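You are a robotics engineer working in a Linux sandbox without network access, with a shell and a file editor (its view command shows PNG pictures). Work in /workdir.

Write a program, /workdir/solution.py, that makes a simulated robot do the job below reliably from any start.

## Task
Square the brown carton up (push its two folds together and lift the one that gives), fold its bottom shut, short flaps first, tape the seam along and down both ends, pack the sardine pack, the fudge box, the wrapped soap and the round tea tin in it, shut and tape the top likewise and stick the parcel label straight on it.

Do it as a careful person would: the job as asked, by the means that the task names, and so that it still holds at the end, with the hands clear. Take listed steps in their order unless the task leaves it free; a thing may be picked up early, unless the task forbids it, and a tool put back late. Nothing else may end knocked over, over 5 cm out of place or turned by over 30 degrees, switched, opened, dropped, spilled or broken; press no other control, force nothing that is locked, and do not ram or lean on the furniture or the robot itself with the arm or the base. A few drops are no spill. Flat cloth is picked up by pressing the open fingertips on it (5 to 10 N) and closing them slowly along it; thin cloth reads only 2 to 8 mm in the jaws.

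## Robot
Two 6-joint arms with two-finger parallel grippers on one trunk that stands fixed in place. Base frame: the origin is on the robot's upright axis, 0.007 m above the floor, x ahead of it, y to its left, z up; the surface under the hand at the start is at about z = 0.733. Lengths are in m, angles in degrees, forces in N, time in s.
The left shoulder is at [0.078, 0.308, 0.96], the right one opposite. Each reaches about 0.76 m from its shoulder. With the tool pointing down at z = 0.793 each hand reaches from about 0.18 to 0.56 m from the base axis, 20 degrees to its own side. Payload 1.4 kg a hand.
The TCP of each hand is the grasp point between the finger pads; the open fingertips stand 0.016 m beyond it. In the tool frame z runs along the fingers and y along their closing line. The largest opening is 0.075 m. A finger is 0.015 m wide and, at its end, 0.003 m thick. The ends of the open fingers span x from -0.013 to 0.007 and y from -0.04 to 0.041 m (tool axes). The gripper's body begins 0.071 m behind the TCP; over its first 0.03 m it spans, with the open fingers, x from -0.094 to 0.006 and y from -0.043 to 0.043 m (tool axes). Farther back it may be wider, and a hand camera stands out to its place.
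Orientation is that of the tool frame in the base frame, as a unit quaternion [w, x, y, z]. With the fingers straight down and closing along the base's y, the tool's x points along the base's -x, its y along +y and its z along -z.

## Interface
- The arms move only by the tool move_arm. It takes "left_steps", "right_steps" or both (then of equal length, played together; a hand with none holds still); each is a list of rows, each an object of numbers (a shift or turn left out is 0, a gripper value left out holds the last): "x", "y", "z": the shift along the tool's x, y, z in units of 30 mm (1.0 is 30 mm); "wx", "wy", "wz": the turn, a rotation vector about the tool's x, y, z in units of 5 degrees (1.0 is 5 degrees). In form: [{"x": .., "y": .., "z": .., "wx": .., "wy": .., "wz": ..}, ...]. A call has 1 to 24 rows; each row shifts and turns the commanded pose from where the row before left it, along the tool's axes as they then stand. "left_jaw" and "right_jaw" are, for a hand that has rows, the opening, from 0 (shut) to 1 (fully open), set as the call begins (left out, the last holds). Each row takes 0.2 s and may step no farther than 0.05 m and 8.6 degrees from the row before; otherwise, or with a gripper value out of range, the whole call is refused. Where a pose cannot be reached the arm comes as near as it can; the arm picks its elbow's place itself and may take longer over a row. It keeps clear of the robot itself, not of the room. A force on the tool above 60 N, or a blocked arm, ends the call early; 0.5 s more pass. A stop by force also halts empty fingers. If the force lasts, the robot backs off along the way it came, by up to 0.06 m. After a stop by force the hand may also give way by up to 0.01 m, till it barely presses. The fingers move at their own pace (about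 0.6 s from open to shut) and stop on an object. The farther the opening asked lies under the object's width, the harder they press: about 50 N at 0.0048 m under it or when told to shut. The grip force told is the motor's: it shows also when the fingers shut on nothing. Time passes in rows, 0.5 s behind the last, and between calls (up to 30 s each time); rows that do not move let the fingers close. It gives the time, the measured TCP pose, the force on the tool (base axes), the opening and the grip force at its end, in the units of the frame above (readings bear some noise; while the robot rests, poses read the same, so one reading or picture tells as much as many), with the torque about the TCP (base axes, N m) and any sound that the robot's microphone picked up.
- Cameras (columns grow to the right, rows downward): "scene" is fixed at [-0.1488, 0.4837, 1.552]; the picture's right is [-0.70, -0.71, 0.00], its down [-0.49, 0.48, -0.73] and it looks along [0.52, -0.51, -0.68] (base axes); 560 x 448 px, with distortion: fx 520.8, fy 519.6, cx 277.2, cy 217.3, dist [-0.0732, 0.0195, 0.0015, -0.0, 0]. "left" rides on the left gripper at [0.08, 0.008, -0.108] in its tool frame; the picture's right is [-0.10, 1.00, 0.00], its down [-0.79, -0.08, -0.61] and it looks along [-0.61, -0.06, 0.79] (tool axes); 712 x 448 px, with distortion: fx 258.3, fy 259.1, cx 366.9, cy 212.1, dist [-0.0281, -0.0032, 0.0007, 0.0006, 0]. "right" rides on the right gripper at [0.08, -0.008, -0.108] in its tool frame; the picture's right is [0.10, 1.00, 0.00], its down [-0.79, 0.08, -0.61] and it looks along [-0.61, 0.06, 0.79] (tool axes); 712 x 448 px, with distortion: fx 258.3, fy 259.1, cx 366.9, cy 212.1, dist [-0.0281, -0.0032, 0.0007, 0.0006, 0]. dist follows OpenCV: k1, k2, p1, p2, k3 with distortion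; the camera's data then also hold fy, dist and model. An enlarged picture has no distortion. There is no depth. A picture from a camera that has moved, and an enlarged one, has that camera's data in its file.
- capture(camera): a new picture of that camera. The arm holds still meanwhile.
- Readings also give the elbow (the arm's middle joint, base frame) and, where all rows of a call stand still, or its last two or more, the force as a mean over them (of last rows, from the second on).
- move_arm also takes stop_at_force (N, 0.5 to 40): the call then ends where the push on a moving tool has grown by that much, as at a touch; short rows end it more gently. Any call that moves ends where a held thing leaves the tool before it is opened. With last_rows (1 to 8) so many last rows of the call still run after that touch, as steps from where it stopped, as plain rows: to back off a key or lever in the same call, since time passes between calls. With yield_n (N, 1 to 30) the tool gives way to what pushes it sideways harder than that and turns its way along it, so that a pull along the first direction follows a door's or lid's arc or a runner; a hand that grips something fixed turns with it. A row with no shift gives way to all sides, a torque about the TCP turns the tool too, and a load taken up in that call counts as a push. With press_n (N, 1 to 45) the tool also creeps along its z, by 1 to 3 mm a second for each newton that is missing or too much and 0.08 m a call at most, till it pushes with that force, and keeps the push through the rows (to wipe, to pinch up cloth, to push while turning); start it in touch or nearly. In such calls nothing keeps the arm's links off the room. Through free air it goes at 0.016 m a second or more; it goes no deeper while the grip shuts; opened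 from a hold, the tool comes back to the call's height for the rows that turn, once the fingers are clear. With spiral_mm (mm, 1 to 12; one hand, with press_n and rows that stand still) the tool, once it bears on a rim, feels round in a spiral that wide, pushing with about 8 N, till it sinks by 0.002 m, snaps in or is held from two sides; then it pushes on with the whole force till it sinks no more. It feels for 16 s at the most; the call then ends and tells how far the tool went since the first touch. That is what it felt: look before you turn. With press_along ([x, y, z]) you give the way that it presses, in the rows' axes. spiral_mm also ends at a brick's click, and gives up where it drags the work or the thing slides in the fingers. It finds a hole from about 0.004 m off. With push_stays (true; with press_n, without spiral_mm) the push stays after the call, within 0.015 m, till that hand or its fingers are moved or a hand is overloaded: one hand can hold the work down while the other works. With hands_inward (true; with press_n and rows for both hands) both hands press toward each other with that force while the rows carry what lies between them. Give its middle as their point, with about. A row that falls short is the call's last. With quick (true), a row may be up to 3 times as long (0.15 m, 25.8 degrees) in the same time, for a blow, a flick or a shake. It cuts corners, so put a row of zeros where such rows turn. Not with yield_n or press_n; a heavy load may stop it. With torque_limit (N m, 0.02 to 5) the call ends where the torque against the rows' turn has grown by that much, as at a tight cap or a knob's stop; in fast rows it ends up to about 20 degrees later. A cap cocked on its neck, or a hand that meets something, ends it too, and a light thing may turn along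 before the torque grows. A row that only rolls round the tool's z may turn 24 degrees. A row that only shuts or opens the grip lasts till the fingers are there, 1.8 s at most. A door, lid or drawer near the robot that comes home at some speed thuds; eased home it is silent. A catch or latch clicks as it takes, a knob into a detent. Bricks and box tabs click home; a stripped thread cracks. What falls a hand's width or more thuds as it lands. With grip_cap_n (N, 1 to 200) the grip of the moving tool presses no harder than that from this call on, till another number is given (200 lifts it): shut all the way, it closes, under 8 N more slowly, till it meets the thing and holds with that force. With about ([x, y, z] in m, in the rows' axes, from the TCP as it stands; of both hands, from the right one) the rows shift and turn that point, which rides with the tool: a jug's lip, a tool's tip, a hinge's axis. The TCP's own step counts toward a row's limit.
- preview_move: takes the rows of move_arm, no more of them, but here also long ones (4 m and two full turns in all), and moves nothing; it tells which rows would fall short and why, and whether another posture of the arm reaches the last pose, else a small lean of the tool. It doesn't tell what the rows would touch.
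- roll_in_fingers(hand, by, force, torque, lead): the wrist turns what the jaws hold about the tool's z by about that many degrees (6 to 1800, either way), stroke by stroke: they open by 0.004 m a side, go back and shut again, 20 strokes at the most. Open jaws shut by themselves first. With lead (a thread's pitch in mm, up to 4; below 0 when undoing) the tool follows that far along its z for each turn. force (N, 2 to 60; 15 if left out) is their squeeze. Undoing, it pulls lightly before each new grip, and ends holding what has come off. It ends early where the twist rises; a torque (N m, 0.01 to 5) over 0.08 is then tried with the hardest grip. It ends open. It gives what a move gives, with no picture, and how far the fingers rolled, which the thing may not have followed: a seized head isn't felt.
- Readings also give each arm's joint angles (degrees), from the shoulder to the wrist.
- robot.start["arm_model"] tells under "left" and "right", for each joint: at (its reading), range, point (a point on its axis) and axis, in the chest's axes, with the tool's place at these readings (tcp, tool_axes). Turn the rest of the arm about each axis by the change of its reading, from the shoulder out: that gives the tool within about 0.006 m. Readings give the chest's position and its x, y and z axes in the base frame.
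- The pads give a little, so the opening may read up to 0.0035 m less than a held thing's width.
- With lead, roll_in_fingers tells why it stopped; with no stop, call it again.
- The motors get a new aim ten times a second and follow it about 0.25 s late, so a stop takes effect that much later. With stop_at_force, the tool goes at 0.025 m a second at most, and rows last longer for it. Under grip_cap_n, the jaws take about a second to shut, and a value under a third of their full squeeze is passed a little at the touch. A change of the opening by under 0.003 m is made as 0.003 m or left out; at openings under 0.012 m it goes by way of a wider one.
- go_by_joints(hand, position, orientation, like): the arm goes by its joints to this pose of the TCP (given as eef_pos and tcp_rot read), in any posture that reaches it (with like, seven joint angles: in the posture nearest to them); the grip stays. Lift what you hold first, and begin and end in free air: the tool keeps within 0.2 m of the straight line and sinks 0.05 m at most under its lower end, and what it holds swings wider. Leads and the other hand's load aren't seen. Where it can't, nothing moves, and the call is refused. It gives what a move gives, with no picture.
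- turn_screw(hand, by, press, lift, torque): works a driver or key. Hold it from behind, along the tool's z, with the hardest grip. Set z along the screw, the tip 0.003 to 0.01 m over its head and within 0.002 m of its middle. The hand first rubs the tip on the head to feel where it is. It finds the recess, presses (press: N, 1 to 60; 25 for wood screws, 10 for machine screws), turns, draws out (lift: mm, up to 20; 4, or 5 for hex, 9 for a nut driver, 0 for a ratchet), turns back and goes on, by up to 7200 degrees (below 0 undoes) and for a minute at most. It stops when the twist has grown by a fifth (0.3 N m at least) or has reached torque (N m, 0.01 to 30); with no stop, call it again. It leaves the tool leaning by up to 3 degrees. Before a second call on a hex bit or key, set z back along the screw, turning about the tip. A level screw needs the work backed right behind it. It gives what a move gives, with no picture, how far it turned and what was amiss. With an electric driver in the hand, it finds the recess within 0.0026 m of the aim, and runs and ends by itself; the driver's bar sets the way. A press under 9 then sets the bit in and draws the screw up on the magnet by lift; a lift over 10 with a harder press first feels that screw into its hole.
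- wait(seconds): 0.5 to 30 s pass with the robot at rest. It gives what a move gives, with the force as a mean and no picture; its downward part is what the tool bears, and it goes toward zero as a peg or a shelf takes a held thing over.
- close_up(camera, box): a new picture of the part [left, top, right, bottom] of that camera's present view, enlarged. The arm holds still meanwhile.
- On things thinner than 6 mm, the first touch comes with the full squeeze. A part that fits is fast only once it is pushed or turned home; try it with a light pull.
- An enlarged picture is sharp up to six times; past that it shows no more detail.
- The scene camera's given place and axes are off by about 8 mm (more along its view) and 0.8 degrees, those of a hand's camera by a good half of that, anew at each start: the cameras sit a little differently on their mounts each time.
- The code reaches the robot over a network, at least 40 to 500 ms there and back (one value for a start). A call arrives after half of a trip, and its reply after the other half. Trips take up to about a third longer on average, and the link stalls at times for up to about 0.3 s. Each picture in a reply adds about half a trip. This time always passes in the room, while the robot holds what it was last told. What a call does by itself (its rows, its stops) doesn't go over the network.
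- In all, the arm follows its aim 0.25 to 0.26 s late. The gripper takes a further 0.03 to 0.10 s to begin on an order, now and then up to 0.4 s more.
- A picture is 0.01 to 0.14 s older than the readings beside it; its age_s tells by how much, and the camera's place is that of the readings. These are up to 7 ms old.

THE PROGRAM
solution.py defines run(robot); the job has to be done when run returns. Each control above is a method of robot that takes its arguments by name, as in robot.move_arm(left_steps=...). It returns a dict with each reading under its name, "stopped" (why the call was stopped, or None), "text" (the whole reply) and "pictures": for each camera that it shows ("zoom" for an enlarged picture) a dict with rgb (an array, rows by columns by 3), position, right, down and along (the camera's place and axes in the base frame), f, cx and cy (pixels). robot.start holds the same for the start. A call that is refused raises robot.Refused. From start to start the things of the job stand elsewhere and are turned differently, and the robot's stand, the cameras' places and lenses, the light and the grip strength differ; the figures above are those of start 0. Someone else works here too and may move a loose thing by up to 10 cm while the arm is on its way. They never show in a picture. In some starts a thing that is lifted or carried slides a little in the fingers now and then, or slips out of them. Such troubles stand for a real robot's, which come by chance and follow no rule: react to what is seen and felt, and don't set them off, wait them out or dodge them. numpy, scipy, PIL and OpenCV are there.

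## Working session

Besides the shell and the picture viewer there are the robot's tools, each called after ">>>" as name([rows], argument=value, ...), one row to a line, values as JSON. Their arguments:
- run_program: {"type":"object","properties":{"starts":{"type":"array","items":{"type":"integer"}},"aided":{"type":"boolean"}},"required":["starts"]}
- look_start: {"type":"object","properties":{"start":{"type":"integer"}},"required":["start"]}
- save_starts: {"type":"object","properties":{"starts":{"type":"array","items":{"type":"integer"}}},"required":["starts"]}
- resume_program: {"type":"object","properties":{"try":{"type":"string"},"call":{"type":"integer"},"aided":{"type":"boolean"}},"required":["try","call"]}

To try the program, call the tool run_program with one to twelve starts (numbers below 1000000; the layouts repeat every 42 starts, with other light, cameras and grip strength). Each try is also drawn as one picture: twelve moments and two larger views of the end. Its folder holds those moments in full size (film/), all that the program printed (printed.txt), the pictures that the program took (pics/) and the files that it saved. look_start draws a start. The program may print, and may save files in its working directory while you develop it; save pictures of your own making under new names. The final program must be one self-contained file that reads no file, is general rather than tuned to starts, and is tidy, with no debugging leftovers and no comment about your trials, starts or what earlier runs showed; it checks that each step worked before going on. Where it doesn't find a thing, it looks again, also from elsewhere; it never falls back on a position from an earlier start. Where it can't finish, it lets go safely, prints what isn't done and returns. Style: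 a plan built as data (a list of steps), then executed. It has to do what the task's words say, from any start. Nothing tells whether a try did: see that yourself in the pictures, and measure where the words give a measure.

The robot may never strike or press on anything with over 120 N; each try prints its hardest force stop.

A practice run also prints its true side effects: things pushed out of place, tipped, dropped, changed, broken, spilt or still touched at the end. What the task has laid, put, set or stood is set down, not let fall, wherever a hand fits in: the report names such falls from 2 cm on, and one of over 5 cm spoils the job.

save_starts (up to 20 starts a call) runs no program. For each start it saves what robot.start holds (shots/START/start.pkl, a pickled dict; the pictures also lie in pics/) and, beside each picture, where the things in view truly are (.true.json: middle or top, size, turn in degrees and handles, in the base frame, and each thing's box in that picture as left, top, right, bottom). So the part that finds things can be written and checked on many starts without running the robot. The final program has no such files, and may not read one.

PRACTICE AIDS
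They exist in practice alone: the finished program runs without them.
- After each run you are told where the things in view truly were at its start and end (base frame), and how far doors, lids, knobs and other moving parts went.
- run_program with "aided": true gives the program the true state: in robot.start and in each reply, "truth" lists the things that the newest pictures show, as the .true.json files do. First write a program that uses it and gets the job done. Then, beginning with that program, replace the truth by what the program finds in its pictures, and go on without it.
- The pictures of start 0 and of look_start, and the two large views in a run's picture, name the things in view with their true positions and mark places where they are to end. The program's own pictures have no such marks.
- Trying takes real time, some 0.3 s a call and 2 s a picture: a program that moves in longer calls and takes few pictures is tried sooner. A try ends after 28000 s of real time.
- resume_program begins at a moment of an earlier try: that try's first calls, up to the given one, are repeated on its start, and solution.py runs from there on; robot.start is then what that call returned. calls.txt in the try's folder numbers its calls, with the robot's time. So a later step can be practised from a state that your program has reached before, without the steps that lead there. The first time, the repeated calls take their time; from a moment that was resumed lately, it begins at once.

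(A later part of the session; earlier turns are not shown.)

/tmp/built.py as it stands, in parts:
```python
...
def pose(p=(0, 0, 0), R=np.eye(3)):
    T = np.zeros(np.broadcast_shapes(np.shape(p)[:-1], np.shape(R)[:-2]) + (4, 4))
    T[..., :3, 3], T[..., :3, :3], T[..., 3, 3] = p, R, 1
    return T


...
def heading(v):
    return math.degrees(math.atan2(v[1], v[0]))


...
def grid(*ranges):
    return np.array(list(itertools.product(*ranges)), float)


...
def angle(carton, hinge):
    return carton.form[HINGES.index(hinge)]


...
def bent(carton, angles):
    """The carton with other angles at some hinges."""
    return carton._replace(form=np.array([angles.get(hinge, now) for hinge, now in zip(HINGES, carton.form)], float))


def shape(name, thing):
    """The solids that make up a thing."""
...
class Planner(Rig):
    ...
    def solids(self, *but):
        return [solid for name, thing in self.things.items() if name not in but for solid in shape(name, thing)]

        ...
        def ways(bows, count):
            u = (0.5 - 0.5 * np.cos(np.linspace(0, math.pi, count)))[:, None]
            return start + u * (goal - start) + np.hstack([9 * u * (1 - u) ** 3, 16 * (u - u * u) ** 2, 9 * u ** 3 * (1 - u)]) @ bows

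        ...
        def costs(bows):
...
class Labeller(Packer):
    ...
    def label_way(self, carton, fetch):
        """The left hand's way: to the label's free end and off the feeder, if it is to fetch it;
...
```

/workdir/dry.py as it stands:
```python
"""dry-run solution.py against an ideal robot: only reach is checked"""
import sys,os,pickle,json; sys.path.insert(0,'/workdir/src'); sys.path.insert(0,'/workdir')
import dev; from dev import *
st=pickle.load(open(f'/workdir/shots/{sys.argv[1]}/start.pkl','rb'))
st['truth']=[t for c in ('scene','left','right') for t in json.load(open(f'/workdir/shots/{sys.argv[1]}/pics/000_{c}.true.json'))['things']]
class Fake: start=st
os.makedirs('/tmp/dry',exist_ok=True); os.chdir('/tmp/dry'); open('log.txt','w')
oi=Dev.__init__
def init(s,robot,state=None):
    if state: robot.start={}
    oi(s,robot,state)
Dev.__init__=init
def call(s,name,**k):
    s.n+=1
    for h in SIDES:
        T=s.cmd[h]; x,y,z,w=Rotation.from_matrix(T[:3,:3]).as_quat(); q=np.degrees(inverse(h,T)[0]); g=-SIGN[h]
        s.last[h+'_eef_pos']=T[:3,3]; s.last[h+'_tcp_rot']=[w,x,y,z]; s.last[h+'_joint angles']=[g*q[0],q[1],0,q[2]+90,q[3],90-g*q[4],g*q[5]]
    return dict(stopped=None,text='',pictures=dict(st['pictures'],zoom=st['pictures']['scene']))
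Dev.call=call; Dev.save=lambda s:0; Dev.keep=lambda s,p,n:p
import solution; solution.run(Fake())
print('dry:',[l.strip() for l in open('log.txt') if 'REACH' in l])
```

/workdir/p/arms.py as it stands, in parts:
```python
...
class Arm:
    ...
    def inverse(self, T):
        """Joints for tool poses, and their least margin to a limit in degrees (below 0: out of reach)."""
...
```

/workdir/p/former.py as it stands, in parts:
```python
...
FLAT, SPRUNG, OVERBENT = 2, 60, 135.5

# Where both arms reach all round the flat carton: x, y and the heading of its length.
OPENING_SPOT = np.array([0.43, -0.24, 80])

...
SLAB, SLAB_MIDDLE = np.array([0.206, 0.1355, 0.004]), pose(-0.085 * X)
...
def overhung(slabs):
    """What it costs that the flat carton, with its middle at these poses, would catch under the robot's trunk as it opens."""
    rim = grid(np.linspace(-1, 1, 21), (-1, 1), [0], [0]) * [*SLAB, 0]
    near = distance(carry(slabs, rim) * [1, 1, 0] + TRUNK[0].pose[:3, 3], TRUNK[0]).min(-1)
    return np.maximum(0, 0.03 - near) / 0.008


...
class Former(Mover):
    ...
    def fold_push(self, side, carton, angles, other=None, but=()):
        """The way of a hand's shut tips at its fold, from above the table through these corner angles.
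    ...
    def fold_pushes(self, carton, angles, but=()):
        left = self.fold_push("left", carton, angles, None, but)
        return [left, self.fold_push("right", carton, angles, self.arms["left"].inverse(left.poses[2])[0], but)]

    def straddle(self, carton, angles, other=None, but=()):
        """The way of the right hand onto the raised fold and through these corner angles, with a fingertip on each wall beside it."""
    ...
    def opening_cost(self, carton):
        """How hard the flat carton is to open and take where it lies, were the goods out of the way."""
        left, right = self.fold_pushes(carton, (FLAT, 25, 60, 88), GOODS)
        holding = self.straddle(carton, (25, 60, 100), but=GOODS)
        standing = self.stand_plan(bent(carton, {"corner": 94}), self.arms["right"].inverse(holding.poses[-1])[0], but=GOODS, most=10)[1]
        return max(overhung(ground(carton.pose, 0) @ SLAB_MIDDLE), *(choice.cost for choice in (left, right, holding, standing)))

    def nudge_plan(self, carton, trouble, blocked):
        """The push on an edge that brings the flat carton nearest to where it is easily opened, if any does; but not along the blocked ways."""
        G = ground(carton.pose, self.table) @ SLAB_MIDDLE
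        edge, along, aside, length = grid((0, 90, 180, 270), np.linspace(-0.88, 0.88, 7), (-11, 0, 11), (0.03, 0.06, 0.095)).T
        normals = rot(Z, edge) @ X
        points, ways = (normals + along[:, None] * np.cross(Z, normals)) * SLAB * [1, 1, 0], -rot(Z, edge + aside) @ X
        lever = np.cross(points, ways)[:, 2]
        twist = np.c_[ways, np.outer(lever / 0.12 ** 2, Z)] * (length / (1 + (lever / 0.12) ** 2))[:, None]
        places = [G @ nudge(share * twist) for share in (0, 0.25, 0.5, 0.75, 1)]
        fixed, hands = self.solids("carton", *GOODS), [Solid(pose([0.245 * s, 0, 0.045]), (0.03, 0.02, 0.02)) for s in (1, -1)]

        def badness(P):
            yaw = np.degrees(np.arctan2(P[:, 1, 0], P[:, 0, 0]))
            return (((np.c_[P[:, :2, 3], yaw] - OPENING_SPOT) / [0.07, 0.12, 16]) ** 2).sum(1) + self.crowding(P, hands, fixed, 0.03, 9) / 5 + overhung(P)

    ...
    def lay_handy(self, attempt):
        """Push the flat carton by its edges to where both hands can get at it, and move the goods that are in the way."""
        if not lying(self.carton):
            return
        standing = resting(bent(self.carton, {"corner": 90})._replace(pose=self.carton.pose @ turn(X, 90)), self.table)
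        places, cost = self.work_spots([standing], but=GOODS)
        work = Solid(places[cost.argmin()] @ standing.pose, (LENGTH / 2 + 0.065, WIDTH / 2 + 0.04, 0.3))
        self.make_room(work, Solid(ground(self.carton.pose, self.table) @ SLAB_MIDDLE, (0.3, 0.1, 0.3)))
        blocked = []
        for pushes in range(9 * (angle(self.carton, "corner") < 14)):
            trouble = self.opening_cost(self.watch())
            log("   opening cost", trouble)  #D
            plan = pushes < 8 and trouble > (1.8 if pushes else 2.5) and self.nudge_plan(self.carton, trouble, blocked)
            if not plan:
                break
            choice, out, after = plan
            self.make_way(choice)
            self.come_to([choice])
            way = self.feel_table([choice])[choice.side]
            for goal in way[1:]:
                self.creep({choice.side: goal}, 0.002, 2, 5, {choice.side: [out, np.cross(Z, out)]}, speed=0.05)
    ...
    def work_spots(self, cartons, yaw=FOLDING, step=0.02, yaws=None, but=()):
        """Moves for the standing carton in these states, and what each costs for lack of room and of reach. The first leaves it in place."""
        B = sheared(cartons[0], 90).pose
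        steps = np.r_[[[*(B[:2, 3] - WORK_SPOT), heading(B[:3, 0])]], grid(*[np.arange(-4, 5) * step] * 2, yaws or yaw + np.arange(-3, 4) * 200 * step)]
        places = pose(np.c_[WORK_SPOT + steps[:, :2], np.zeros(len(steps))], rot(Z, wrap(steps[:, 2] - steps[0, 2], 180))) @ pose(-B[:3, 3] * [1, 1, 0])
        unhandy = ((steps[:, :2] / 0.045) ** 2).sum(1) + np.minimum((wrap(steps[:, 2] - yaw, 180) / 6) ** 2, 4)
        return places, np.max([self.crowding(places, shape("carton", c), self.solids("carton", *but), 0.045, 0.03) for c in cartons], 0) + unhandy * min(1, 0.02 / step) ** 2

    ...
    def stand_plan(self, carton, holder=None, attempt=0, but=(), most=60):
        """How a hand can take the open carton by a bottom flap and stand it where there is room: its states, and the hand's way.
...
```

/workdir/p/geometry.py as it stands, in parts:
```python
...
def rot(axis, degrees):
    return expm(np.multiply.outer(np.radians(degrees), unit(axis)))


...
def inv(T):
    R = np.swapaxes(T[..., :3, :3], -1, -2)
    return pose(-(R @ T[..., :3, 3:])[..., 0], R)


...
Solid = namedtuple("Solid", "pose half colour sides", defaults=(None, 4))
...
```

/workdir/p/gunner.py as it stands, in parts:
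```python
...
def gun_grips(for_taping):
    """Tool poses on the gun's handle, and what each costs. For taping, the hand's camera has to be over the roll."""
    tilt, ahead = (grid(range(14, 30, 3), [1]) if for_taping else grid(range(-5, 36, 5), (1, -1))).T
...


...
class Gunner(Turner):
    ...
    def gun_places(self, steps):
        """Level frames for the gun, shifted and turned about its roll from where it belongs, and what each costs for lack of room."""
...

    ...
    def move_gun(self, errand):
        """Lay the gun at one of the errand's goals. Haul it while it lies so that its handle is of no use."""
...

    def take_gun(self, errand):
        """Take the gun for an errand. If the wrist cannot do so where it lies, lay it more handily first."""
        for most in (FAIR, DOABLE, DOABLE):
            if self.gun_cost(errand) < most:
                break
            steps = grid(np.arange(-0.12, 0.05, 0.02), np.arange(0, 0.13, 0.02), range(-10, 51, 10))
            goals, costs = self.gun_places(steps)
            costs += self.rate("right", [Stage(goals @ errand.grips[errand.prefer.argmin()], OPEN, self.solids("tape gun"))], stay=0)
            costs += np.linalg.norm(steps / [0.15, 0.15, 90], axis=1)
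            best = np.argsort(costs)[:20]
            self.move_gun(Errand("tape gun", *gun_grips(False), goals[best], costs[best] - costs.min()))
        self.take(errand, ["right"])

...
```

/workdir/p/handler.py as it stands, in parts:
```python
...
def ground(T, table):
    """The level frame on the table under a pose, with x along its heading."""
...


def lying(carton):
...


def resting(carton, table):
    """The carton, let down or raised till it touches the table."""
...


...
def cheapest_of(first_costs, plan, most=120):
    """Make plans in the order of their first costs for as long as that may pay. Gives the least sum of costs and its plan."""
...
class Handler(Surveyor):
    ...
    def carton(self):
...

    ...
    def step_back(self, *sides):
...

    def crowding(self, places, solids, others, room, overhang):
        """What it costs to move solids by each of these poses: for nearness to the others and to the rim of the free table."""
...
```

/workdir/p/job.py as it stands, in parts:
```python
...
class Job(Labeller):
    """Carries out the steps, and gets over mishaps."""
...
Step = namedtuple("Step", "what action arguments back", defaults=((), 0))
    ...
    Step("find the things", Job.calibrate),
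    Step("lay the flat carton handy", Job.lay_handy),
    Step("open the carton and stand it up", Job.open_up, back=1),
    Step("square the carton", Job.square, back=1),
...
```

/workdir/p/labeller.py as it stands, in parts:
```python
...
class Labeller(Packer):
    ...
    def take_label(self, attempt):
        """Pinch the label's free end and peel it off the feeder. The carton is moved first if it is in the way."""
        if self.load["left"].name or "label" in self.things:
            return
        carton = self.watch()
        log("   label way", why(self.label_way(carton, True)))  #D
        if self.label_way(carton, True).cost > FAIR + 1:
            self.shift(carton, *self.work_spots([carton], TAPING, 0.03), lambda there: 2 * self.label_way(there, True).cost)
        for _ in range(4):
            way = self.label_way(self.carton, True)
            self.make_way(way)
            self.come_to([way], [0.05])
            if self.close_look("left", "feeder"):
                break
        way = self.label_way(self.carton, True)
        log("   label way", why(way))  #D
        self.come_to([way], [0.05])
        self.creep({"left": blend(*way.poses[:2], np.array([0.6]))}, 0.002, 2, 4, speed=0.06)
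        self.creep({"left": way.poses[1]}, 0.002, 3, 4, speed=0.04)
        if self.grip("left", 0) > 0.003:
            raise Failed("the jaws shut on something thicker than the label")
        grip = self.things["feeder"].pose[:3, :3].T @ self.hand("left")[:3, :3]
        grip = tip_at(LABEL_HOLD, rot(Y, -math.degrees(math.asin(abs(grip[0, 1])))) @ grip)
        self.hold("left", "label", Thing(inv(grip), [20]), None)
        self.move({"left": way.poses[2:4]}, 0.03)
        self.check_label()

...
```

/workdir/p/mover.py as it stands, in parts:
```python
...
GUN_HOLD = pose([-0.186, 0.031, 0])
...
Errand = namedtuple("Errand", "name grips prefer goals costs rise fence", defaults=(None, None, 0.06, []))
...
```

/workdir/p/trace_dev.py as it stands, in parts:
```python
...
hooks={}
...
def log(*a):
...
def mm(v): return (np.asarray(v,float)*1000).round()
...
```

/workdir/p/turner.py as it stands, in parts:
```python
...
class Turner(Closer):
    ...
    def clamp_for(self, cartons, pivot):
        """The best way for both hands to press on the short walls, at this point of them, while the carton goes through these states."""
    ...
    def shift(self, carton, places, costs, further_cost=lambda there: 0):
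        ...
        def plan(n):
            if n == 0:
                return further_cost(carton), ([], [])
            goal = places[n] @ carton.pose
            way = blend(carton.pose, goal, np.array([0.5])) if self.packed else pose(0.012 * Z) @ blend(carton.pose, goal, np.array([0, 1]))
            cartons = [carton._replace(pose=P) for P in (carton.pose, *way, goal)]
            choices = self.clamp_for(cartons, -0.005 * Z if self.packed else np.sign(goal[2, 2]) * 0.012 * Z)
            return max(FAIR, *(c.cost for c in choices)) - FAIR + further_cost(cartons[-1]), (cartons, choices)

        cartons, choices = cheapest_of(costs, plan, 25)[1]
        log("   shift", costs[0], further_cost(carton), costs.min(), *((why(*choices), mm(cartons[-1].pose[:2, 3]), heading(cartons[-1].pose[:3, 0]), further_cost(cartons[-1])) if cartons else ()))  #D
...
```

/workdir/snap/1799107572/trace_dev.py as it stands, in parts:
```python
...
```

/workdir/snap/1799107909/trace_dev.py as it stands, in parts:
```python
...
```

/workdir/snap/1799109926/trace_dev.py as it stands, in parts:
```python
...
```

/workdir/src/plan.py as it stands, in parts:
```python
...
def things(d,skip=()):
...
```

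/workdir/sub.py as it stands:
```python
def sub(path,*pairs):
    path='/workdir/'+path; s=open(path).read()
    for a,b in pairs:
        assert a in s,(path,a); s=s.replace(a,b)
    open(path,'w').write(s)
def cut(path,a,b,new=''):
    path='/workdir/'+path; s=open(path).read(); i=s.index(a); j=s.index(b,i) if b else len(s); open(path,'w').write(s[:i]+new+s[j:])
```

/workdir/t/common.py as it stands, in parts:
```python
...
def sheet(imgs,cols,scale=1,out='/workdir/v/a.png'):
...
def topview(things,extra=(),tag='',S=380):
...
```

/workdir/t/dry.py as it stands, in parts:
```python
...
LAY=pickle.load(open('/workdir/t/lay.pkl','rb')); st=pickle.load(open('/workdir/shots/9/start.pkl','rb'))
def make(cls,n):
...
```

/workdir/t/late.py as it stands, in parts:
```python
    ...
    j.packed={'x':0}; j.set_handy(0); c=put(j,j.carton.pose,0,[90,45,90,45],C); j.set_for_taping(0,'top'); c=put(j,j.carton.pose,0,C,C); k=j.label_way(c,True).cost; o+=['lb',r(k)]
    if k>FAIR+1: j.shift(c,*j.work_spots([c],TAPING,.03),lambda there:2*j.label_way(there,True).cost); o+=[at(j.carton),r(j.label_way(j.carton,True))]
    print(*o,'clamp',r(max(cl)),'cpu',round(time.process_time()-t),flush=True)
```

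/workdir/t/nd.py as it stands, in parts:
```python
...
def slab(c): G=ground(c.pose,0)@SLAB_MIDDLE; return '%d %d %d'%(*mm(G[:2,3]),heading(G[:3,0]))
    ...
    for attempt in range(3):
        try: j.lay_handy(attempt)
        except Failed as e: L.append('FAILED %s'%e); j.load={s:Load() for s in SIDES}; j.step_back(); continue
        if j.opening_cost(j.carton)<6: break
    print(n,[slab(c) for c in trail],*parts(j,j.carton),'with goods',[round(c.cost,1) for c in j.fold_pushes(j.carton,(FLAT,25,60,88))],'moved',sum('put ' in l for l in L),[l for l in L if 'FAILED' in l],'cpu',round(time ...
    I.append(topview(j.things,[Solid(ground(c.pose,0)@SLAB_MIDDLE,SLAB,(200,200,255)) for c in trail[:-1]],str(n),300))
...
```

>>> resume_program(try="108_start20", call=1103, aided=true)

```text
start 20: the program ran to its end; ended at 1665 s after 33 calls; force stops 0; side effects: none; picture: runs/126_start20/film.png
truly, at the start (base frame, m): brown carton middle [0.3, -0.118, 0.746], turned -62.0 degrees; sardine pack middle [0.304, 0.342, 0.759], turned -164.0 degrees; brown carton inside top [0.261, -0.138, 0.833], turned -62.0 degrees; fudge box middle [0.319, 0.164, 0.762], turned 0.0 degrees; wrapped soap middle [0.194, 0.198, 0.758], turned -138.0 degrees; round tea tin middle [0.293, 0.08, 0.764], turned 16.0 degrees; parcel label middle [0.424, 0.205, 0.82], turned -87.0 degrees; brown carton left wall middle [0.284, -0.086, 0.753], turned to 2.0 degrees (shut 90.0, open 0.0); brown carton left bottom flap middle [0.204, -0.128, 0.753], turned to 0.0 degrees (shut 90.0, open 0.0); brown carton front bottom flap middle [0.217, -0.161, 0.746], turned to 0.0 degrees (shut 90.0, open 0.0); brown carton left top flap middle [0.364, -0.045, 0.753],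 turned to 0.0 degrees (shut 90.0, open 0.0); brown carton front top flap middle [0.383, -0.074, 0.746], turned to 0.0 degrees (shut 90.0, open 0.0); label feeder middle [0.45, 0.206, 0.782], turned -87.0 degrees; brown carton back wall middle [0.379, -0.268, 0.756], turned to 178.0 degrees (shut 90.0, open 0.0); brown carton back bottom flap middle [0.296, -0.312, 0.756], turned to 0.0 degrees (shut 90.0, open 0.0); brown carton back top flap middle [0.462, -0.224, 0.756], turned to 0.0 degrees (shut 90.0, open 0.0)
truly, at the end (base frame, m): brown carton middle [0.462, -0.152, 0.797], turned -49.0 degrees; parcel label middle [0.424, 0.205, 0.82], turned -87.0 degrees; brown carton back top flap middle [0.357, -0.244, 0.874], turned to 52.6 degrees (shut 90.0, open 0.0); brown carton back wall middle [0.331, -0.267, 0.797], turned to 90.2 degrees (shut 90.0, open 0.0); brown carton right top flap middle [0.448, -0.268, 0.845], turned to 87.6 degrees (shut 90.0, open 0.0); brown carton left top flap middle [0.345, -0.15, 0.846], turned to 87.5 degrees (shut 90.0, open 0.0); brown carton left wall middle [0.316, -0.118, 0.797], turned to 89.8 degrees (shut 90.0, open 0.0); brown carton front top flap middle [0.436, -0.174, 0.874], turned to 51.6 degrees (shut 90.0, open 0.0); brown carton right wall middle [0.477, -0.301, 0.797], turned to 89.8 degrees (shut 90.0, open 0.0); brown carton back bottom flap middle [0.364, -0.238, 0.746], turned to 90.0 degrees (shut 90.0, open 0.0); blue tape gun middle [0.424, -0.503, 0.773], turned 27.0 degrees; label feeder middle [0.45, 0.206, 0.782], turned -87.0 degrees
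truly, parts that move: brown carton left wall turns from 90 (shut) to 0 (open) degrees: 2 at the start, 2 to 89.8 on the way, 89.8 at the end; brown carton left bottom flap turns from 90 (shut) to 0 (open) degrees: 0 at the start, 0 to 89.7 on the way, 89.7 at the end; brown carton front bottom flap turns from 90 (shut) to 0 (open) degrees: 0 at the start, 0 to 90 on the way, 90 at the end; brown carton left top flap turns from 90 (shut) to 0 (open) degrees: 0 at the start, 0 to 87.6 on the way, 87.5 at the end; brown carton front top flap turns from 90 (shut) to 0 (open) degrees: 0 at the start, 0 to 51.8 on the way, 51.6 at the end; brown carton back wall turns from 90 (shut) to 0 (open) degrees: 178 at the start, 90.2 to 178 on the way, 90.2 at the end; brown carton back bottom flap turns from 90 (shut) to 0 (open) degrees: 0 at the start, 0 to 90 on the way, 90 at the end; brown carton back top flap turns from 90 (shut) to 0 (open) degrees: 0 at the start, 0 to 52.7 on the way, 52.6 at the end
```

```bash
cd /workdir && grep "begin\|TRUE\|FAILED\|STEP\|shift\|rips\|again\|second" runs/126_start20/log.txt | sed 's/roll.*//' | cut -c1-170
```

```text
1103 begin 00:45:54 (/workdir/runs/108_start20/ck1103.pkl 2.1)
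1109    shift 3.36 10.7 0 ((l 0) (r 0.7)) [410 -200] 128 0
1121     ([403 -202 50] (([-3 5 -6] [4 -9 1]) ([3 -4 1] [-4 10 -0]))) TRUE [400 -201 52] yaw 117 
1124     ([406 -201 50] (([-4 -2 -0] [5 -15 -2]) ([-0 -0 -0] [-4 13 -1]))) TRUE [402 -200 52] yaw 117 
1128     ([410 -200 50] (([-2 -2 3] [5 -4 6]) ([-4 -3 -0] [-8 9 3]))) TRUE [396 -209 52] yaw 131 
1136 STEP 20 set_for_taping | sim 1664 wall 52 cpu 7
```

```bash
cd /workdir/t && cat > lb.py <<'E'
from dry import *
from job import *
import sys
I=[]
for n in map(int,sys.argv[1:]):
    j=make(Job,n); [j.things.pop(g) for g in GOODS]
    F=j.things['feeder'].pose; print(n,'feeder',mm(F[:2,3]),heading(F[:3,0]))
    for x,y,yaw in ((.41,-.2,128),(.44,-.26,128),(.36,-.3,128),(.4,-.32,110),(.36,-.25,100),(.33,-.2,128)):
        c=j.things['carton']=resting(Thing(pose([x,y,0],rot(Z,yaw)),np.array([90.]*9)),j.table)
        w=j.label_way(c,True); print(x,y,yaw,*WHYS[w.cost][1:])
    c=j.things['carton']=resting(Thing(pose([.41,-.2,0],rot(Z,128)),np.array([90.]*9)),j.table)
    I.append(topview(j.things,[],str(n),400))
sheet(I,2)
E
OPENBLAS_NUM_THREADS=1 python3 lb.py 38 41
```

```text
38 feeder [648. -68.] 16.555398855705064
0.41 -0.2 128 9.9 margin 5 lack [1.3 0.4 0.  0.  0.  1.3 1.3 0.9 0. ] q [ -47.   55.    8.  -39.   40. -113.]
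0.44 -0.26 128 9.41 margin 5 lack [0.6 0.4 0.  0.  0.  1.3 1.1 0.5 0. ] q [ -47.   55.    8.  -39.   40. -113.]
0.36 -0.3 128 2.44 margin 14 lack [0.7 0.  0.  0.  0.  0.6 0.7 0.2 0. ] q [ -54.   71.   -9.  -48.   70. -103.]
0.4 -0.32 110 4.48 margin 18 lack [0.7 0.  0.  0.  0.  0.8 0.7 0.3 0. ] q [-52.  61. -19.  -7.  40.  55.]
0.36 -0.25 100 4.3 margin 9 lack [0.7 0.  0.  0.  0.  0.7 0.7 0.3 0. ] q [-53.  65. -28.   3.  45.  52.]
0.33 -0.2 128 5.42 margin 7 lack [0.9 0.  0.  0.  0.  0.9 1.  0.5 0.2] q [-55.  71. -33.  -3.  55.  56.]
41 feeder [502.   7.] 29.39231819487818
0.41 -0.2 128 11.1 margin 14 lack [1.5 1.5 0.5 0.  0.  0.6 0.7 0.2 0. ] q [-63.  62. -29.  51.  62.   4.]
0.44 -0.26 128 3.16 margin 16 lack [0.2 0.6 0.4 0.  0.  0.7 0.7 0.3 0. ] q [-65.  53.  -1.   9.  68.  26.]
0.36 -0.3 128 3.76 margin 12 lack [0.5 0.  0.  0.  0.  0.8 0.7 0.3 0. ] q [-66.  55.  11. -28.  72.  50.]
0.4 -0.32 110 2.64 margin 14 lack [0.2 0.  0.  0.  0.  0.6 0.4 0.  0. ] q [-65.  66. -30.  50.  70.   2.]
0.36 -0.25 100 8.74 margin 5 lack [1.1 0.3 0.  0.  0.  0.9 0.8 0.4 0. ] q [-63.  43.  14.  -9.  55.  35.]
0.33 -0.2 128 11.93 margin 7 lack [1.5 0.9 0.1 0.  0.  0.9 0.9 0.5 0.1] q [-64.  55. -15.  34.  62.  13.]
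```

View /workdir/v/a.png

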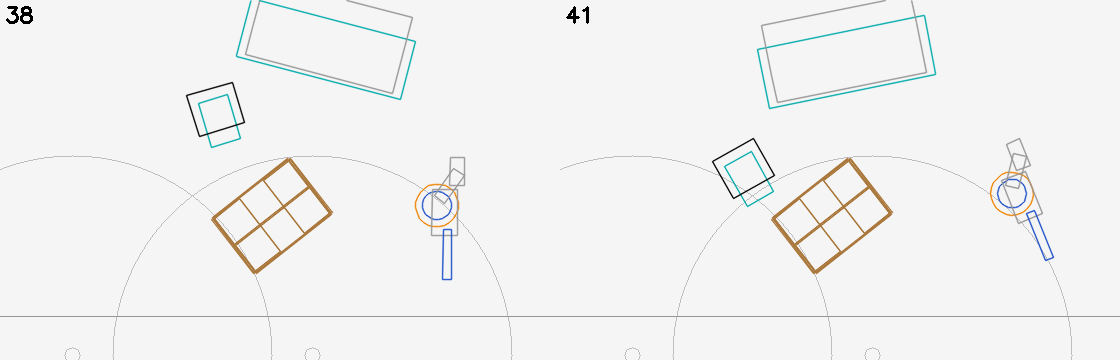

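```bash
cd /workdir && cat > e1.py <<'E'
from sub import *
sub('p/turner.py',('''            choices = self.clamp_for(cartons, -0.005 * Z if self.packed else np.sign(goal[2, 2]) * 0.012 * Z)
            return max(FAIR, *(c.cost for c in choices)) - FAIR + further_cost(cartons[-1]), (cartons, choices)

        cartons, choices = cheapest_of(costs, plan, 25)[1]''','''            further = further_cost(cartons[-1])
            if further > staying:
                return np.inf, None
            choices = self.clamp_for(cartons, -0.005 * Z if self.packed else np.sign(goal[2, 2]) * 0.012 * Z)
            return max(FAIR, *(c.cost for c in choices)) - FAIR + further, (cartons, choices)

        staying = further_cost(carton) + max(0, costs[0])
        cartons, choices = cheapest_of(costs, plan)[1] or ([], [])'''))
sub('p/labeller.py',("self.work_spots([carton], TAPING, 0.03)","self.work_spots([carton], TAPING, 0.04, (98, 113, 128))"))
sub('t/late.py',("TAPING,.03)","TAPING,.04,(98,113,128))"))
E
PYTHONPATH=. python3 e1.py; cd t; export OPENBLAS_NUM_THREADS=1; (python3 late.py 38 41 14 24 > /tmp/a.txt 2>&1 &  python3 nd.py b 35 27 24 > /tmp/b.txt 2>&1; wait); grep -v strain /tmp/a.txt | cut -c1-250;  cut -c1-600 /tmp/b.txt
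```

```text
38 sq (430 -220 115) 1.5/1.4 sh 0.8/0.7 lo 8.9 tp (435 -188 130) 0.3/0.5/1.9 pk (430 -200 116) 1.1 lb 11.6 (410 -320 128) 3.1 clamp 3.0 cpu 23
41 sq (390 -200 115) 0.8/2.1 sh 0.3/0.9 lo 7.9 tp (410 -200 127) 0.0/0.4/1.9 pk (390 -200 116) 1.1 lb 11.1 (450 -280 128) 2.6 clamp 2.6 cpu 18
14 sq (410 -200 115) 0.8/1.6 sh 0.4/0.9 lo 8.1 tp (422 -200 127) 0.0/0.6/3.0 pk (410 -200 116) 1.1 lb 4.1 (422 -200 127) 4.1 clamp 0.9 cpu 15
24 sq (330 -260 115) 0.8/0.9 sh 0.5/0.7 lo 10.2 tp (330 -260 115) 0.8/0.5/3.7 pk (330 -240 112) 1.1 lb 3.9 clamp 0.2 cpu 5
35 ['462 -331 81'] [0.0, 0.4, 1.2, 0.2, 8.8] [('margin', 9, 'lack', array([0. , 1. , 1.3, 1.3, 1.2, 1.2, 1.2, 0. ]), 'q', array([-55.,  31.,  53., -79., -24.,  81.]))] with goods [np.float64(0.4), np.float64(1.2)] moved 2 [] cpu 3
27 ['475 -278 98', '501 -269 102', '501 -269 102', '501 -269 102'] [0.0, 2.1, 8.9, 1.4, 1.0] [('margin', 5, 'lack', array([0. , 1.2, 1.2, 0. , 0. , 0. , 0. ]), 'q', array([-31.,  69., -51.,  67.,  36., -51.]))] with goods [np.float64(2.1), np.float64(8.9)] moved 1 [] cpu 55
24 ['243 -445 55', '270 -384 76', '284 -325 76', '291 -311 83', '294 -301 90', '294 -301 90', '294 -301 90'] [4.7, 0.1, 1.9, 0.5, 25.1] [('margin', 10, 'lack', array([2.4, 1.2, 1.3, 1.3, 1.2, 1.2, 1.2, 0. ]), 'q', array([-97.,  22.,  64., -78.,  26.,  63.]))] with goods [np.float64(1.0), np.float64(1.9)] moved 3 [] cpu 49
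```

View /workdir/v/b.png

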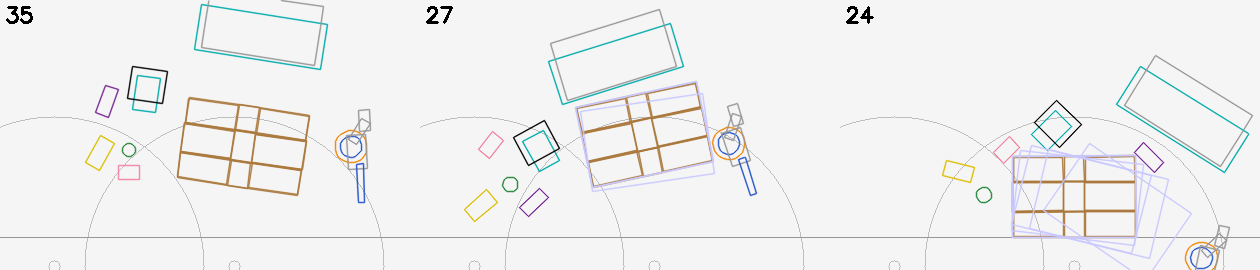

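```bash
cd /workdir/t && cat > om.py <<'E'
from nd import *
n=int(sys.argv[1]); j=make(Job,n); c0=j.carton; G=ground(c0.pose,0)@SLAB_MIDDLE; [j.things.pop(g) for g in GOODS]
print(mm(j.free))
for yaw in map(int,sys.argv[2:]):
  print('yaw',yaw)
  for x in (.42,.38,.34,.3,.26):
    o=[]
    for y in (-.25,-.3,-.35,-.4,-.45,-.5):
        P=pose([x,y,0],rot(Z,yaw)); c=j.things['carton']=c0._replace(pose=P@inv(G)@c0.pose)
        k=j.crowding((pose(j.table*Z)@P)[None],[Solid(pose(0.01*Z),SLAB)],j.solids('carton'),0.015,0.06)[0]
        if k>8: o.append('-'); continue
        l,r=j.fold_pushes(c,(FLAT,25,60,88),GOODS); h=j.straddle(c,(25,60,100),but=GOODS)
        s=j.stand_plan(bent(c,{"corner":94}),j.arms["right"].inverse(h.poses[-1])[0],but=GOODS,most=10)[1]
        o.append('/'.join('%.0f'%min(v,99) for v in (overhung(P),l.cost,r.cost,h.cost,s.cost)))
    print(x,*['%-14s'%v for v in o],flush=True)
E
cat > gb.py <<'E'
from nd import *
for n in sorted(LAY):
    j=make(Job,n); a,b=(j.fold_push('right',j.carton,(FLAT,25,60,88),but=(*GOODS,*x)).cost for x in ((),('tape gun',)))
    if a>2.5: print(n,slab(j.carton),round(a,1),round(b,1),end='; ')
E
export OPENBLAS_NUM_THREADS=1; (python3 om.py 24 45 60 75 > /tmp/a.txt 2>&1 &  python3 gb.py > /tmp/b.txt 2>&1; wait); cat /tmp/a.txt /tmp/b.txt; grep -n "^TRUNK" -A2 ../p/arms.py
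```

```text
[[ 616. -241.]
 [ 415.  126.]
 [ 365.  138.]
 [ 215. -104.]
 [ -96. -699.]
 [-101. -721.]
 [  26. -765.]
 [ 129. -789.]
 [ 378. -803.]
 [ 603. -444.]]
yaw 45
0.42 -              -              -              -              -              -             
0.38 -              -              -              -              -              -             
0.34 -              -              -              -              3/44/1/0/14    0/58/3/0/38   
0.3 -              -              -              8/4/1/0/1      5/9/1/0/2      2/30/4/0/22   
0.26 8/0/13/22/2    -              8/1/2/2/1      8/3/2/1/1      7/7/1/0/2      4/21/2/0/3    
yaw 60
0.42 -              -              -              -              -              -             
0.38 -              -              -              -              -              0/33/4/0/19   
0.34 -              -              -              -              -              0/6/6/0/2     
0.3 8/0/1/1/2      -              -              -              4/2/2/0/2      1/2/8/1/2     
0.26 8/0/2/7/3      8/0/2/2/2      -              8/0/3/1/2      7/1/3/1/2      4/2/16/1/2    
yaw 75
0.42 -              -              -              -              -              -             
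0.38 -              -              -              -              -              -             
0.34 -              -              -              -              -              0/1/6/2/3     
0.3 8/0/1/0/2      7/0/2/0/2      -              -              3/0/8/1/4      2/1/17/2/7    
0.26 8/0/1/1/5      8/0/2/1/6      8/0/3/1/9      8/0/3/1/9      7/0/17/1/9     -             
2 275 -355 73 2.8 2.2; 3 319 -367 97 2.6 2.6; 7 450 -413 81 3.9 2.1; 10 516 -232 125 54.2 36.3; 18 376 -257 117 17.5 2.9; 20 340 -195 117 6.2 1.8; 25 524 -430 86 6.1 5.6; 26 543 -315 132 132.9 132.9; 27 475 -278 98 13.3 1.9; 30 470 -370 115 61.6 45.8; 33 474 -411 97 10.6 10.6; 34 394 -335 95 8.0 2.2; 36 498 -181 113 2.8 2.8; 38 432 -314 81 2.5 0.9; 40 333 -387 82 3.3 2.0; 41 430 -227 -174 163.9 163.9; 27:TRUNK = [Solid(pose([0, 0, 0.82]), (0.165, 0.42, 0.036)), Solid(pose([-0.05, 0, 1.2]), (0.05, 0.1, 0.4))]
28-
29-
```

```bash
cd /workdir && cat > e1.py <<'E'
from sub import *
sub('p/former.py',('''OPENING_SPOT = np.array([0.43, -0.24, 80])''','''OPENING_SPOT, OPENING_SLACK = np.array([0.43, -0.24, 80]), np.array([0.07, 0.12, 16])'''),
("# Where both arms reach all round the flat carton: x, y and the heading of its length.","# Where both arms reach all round the flat carton, and how far from there they still do: x, y and the heading of its length."),
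('''    def nudge_plan(self, carton, trouble, blocked):
        """The push on an edge that brings the flat carton nearest to where it is easily opened, if any does; but not along the blocked ways."""
''','''    def opening_spot(self, carton):
        """Where to open the flat carton: about the usual spot, unless other things leave no room there."""
        spots = OPENING_SPOT + grid(np.arange(-0.15, 0.1, 0.01), np.arange(-0.28, 0.15, 0.02), range(-32, 25, 4))
        places, unusual = pose(spots * [1, 1, 0] + self.table * Z, rot(Z, spots[:, 2])), np.linalg.norm((spots - OPENING_SPOT) / OPENING_SLACK, axis=1)
        cramped = self.crowding(places, [Solid(pose(0.01 * Z), SLAB)], self.solids("carton", *GOODS), 0.008, 0.06) + overhung(places)
        if cramped[unusual < 1.3].min() < 2:
            return OPENING_SPOT
        within = inv(ground(carton.pose, self.table) @ SLAB_MIDDLE) @ carton.pose
        return cheapest_of(0.5 * cramped + unusual, lambda n: (self.opening_cost(carton._replace(pose=places[n] @ within)), spots[n]), 50)[1]

    def nudge_plan(self, carton, spot, trouble, blocked):
        """The push on an edge that brings the flat carton nearest to a spot where it is easily opened, if any does; but not along the blocked ways."""
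'''),
("yaw] - OPENING_SPOT) / [0.07, 0.12, 16])","yaw] - spot) / OPENING_SLACK)"),
("        blocked = []\n        for pushes","        blocked, spot = [], self.opening_spot(self.carton) if angle(self.carton, \"corner\") < 14 else None\n        log(\"   opening spot\", spot)  #D\n        for pushes"),
("for pushes in range(9 * (angle(self.carton, \"corner\") < 14)):","for pushes in range(9 * (spot is not None)):"),
("self.nudge_plan(self.carton, trouble, blocked)","self.nudge_plan(self.carton, spot, trouble, blocked)"))
sub('p/gunner.py',('''    def take_gun(self, errand):''','''    def clear_fold(self, attempt):
        """Lay the gun aside, if it alone keeps the right hand from the flat carton's fold."""
        if lying(self.carton) and angle(self.carton, "corner") < 14:
            hemmed, free = (self.fold_push("right", self.carton, (FLAT, 25, 60, 88), but=[*GOODS, *more]) for more in ([], ["tape gun"]))
            log("   clear fold", hemmed.cost, free.cost)  #D
            if free.cost < FAIR and hemmed.cost > free.cost + (2 if self.nudged else DOABLE):
                steps = grid(np.arange(-0.14, 0.05, 0.02), np.arange(-0.16, 0, 0.02), range(-10, 31, 10))
                goals, costs = self.gun_places(steps)
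                guns = goals @ inv(GUN_HOLD)
                costs += np.linalg.norm(steps / [0.15, 0.15, 90], axis=1) + self.crowding(
                    guns, shape("tape gun", Thing(pose())), [Solid(ground(self.carton.pose, self.table) @ SLAB_MIDDLE, SLAB + [0.04, 0, 0.1])], 0.06, 9)
                best = np.argsort(costs)[:40]
                self.move_gun(Errand("tape gun", *gun_grips(False), goals[best], costs[best] - costs.min()))
                self.step_back()

    def take_gun(self, errand):'''),("(2 if self.nudged else DOABLE)","FAIR"))
sub('p/job.py',('''    Step("lay the flat carton handy", Job.lay_handy),
    Step("open the carton and stand it up", Job.open_up, back=1),''','''    Step("lay the tape gun clear of the flat carton", Job.clear_fold),
    Step("lay the flat carton handy", Job.lay_handy),
    Step("open the carton and stand it up", Job.open_up, back=2),'''))
sub('t/nd.py',("try: j.lay_handy(attempt)","try: j.clear_fold(attempt); j.lay_handy(attempt)"),("most=2","most=10"),("'moved',","[l.strip() for l in L if 'spot' in l or 'put tape' in l][:2],'moved',"))
E
PYTHONPATH=. python3 e1.py; cd t; export OPENBLAS_NUM_THREADS=1; (python3 nd.py a 27 18 20 34 > /tmp/a.txt 2>&1 &  python3 nd.py b 24 > /tmp/b.txt 2>&1; wait); grep -hv strain /tmp/a.txt /tmp/b.txt| cut -c1-600; cat > os.py.txt <<'E'
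from nd import *
for n in sorted(LAY):
    j=make(Job,n); t=time.process_time(); s=j.opening_spot(j.carton)
    if s is not OPENING_SPOT: print(n,s,round(time.process_time()-t))
E
python3 - < os.py.txt | grep -v strain; rm os.py.txt
```

```text
27 ['475 -278 98', '428 -285 75'] [0.0, 1.4, 0.6, 0.1, 1.5] [] with goods [np.float64(1.4), np.float64(0.6)] ['put tape gun ((r 0)) [364 -659 779]', 'opening spot [0.43 -0.24 80]'] moved 1 [] cpu 13
18 ['376 -257 117', '426 -218 95'] [0.0, 1.3, 1.7, 0.3, 1.9] [] with goods [np.float64(1.3), np.float64(1.7)] ['put tape gun ((r 0)) [385 -608 778]', 'opening spot [0.43 -0.24 80]'] moved 4 [] cpu 16
20 ['340 -195 117', '412 -139 107', '426 -184 85'] [0.0, 0.5, 1.5, 0.1, 1.8] [] with goods [np.float64(0.5), np.float64(1.5)] ['put tape gun ((r 0)) [376 -571 775]', 'opening spot [0.43 -0.24 80]'] moved 1 [] cpu 20
34 ['394 -335 95', '390 -293 81'] [0.0, 0.0, 0.7, 0.1, 1.4] [] with goods [np.float64(0.1), np.float64(0.7)] ['put tape gun ((r 0)) [316 -722 761]', 'opening spot [0.43 -0.24 80]'] moved 3 [] cpu 7
24 ['243 -445 55', '263 -426 59', '280 -432 66', '283 -421 59', '283 -421 59', '283 -421 59'] [6.3, 1.2, 2.3, 0.5, 1.3] [] with goods [np.float64(1.3), np.float64(2.3)] ['opening spot [0.34 -0.46 60]', 'opening spot [0.34 -0.46 60]'] moved 3 [] cpu 204
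24 [ 0.34 -0.46 60.  ] 35
```

```bash
cd /workdir; ls; wc -l p/*.py; cat mk.sh; cat t/smoke.py | head -120
```

```text
L.sh
build.py
ck
ckbak
dev_solution.py
dry.py
e1.py
g.sh
l.sh
mk.sh
ov.py
p
pic.py
pics
runs
s.py
sh.py
shots
snap
solution.py
src
start0
sub.py
t
tile.py
top.py
v
x1.py
   142 p/arms.py
   237 p/closer.py
   427 p/former.py
   119 p/geometry.py
   155 p/gunner.py
   183 p/handler.py
    86 p/harness.py
   128 p/job.py
   128 p/labeller.py
   126 p/models.py
   188 p/mover.py
    97 p/packer.py
   207 p/planner.py
   242 p/rig.py
   250 p/sight.py
   142 p/survey.py
   146 p/taper.py
    19 p/trace_dev.py
   114 p/turner.py
  3136 total
#!/bin/bash
# mk.sh [stop index] [most failures] : write the dev stub as solution.py (modules are frozen in a snapshot so that p/ may be edited during a run)
S=/workdir/snap/$(date +%s); mkdir -p $S; cp /workdir/p/*.py $S
cat > /workdir/solution.py <<F
import os; os.environ['OPENBLAS_NUM_THREADS']='1'
import sys; sys.path.insert(0,'$S')
from job import *
import harness
def run(robot):
    harness.H.stop,harness.H.most=${1:-99},${2:-99}
    j,i=harness.begin(Job,robot)
    try: log('LEFT',[s.what for s in j.carry_out(PLAN)][:1])
    except Exception: log('CRASH',harness.traceback.format_exc()[-900:])
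F
"""dry run of every step with a fake robot: shows Python errors before a real run"""
from dry import *
from job import *
import trace_dev,traceback
trace_dev.hooks['log']=lambda s:None
def carton(j,x,y,yaw,roll,c,top,bot): j.things['carton']=resting(Thing(pose([x,y,0],rot(Z,yaw)@rot(X,roll)),np.array([c,*top,*bot],float)),j.table)
O,S,C=[0]*4,[90,0,90,0],[90]*4
STATE={'open_up':(.44,-.16,80,90,2,O,O),'square':(.38,-.16,100,180,70,O,O),'crease_short':(.38,-.16,100,180,90,O,O),'fold_short':(.38,-.16,100,180,90,O,[31,0,31,0]),
 'fold_long':(.38,-.16,105,180,90,O,S),'set_for_taping':(.38,-.16,105,180,90,O,[90,45,90,45]),'tape':(.4,-.2,128,180,90,O,[90,45,90,45]),'return_gun':None,
 'turn_over':(.4,-.2,128,180,90,O,C),'pack':(.38,-.2,100,0,90,O,C),'set_handy':(.42,-.25,80,0,90,O,C),'take_label':(.4,-.2,128,0,90,C,C),'lay_label':None,'press_label':None,'haul':(.4,-.2,128,0,90,C,C)}
j=make(Job,3); out=[]; done=set()
def haul(j,a):
    for s in GUN_STANCES:
        j.things['tape gun']=Thing(pose([.5,-.55,0],rot(Z,150))@gun_stance(j.table,*s))
        try: j.haul_gun()
        except Failed as e: out.append(str(e))
for step in PLAN[1:]+[Step('',haul)]:
    n=step.action.__name__
    if n in done or sys.argv[1:] and n not in sys.argv[1:]: continue
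    done.add(n)
    if STATE.get(n): j.load={s:Load() for s in SIDES}; j.things=dict(j.home,**j.things); carton(j,*STATE[n]); j.carefully(j.step_back)
    try: step.action(j,0,*step.arguments); out.append(n+' ok')
    except Failed as e: out.append(f'{n}: {e}')
    except Exception as e: out.append(f"\n {n} CRASH {[f'{f.name}:{f.lineno}' for f in traceback.extract_tb(e.__traceback__)[1:]]} {e}\n")
print('; '.join(out))
```

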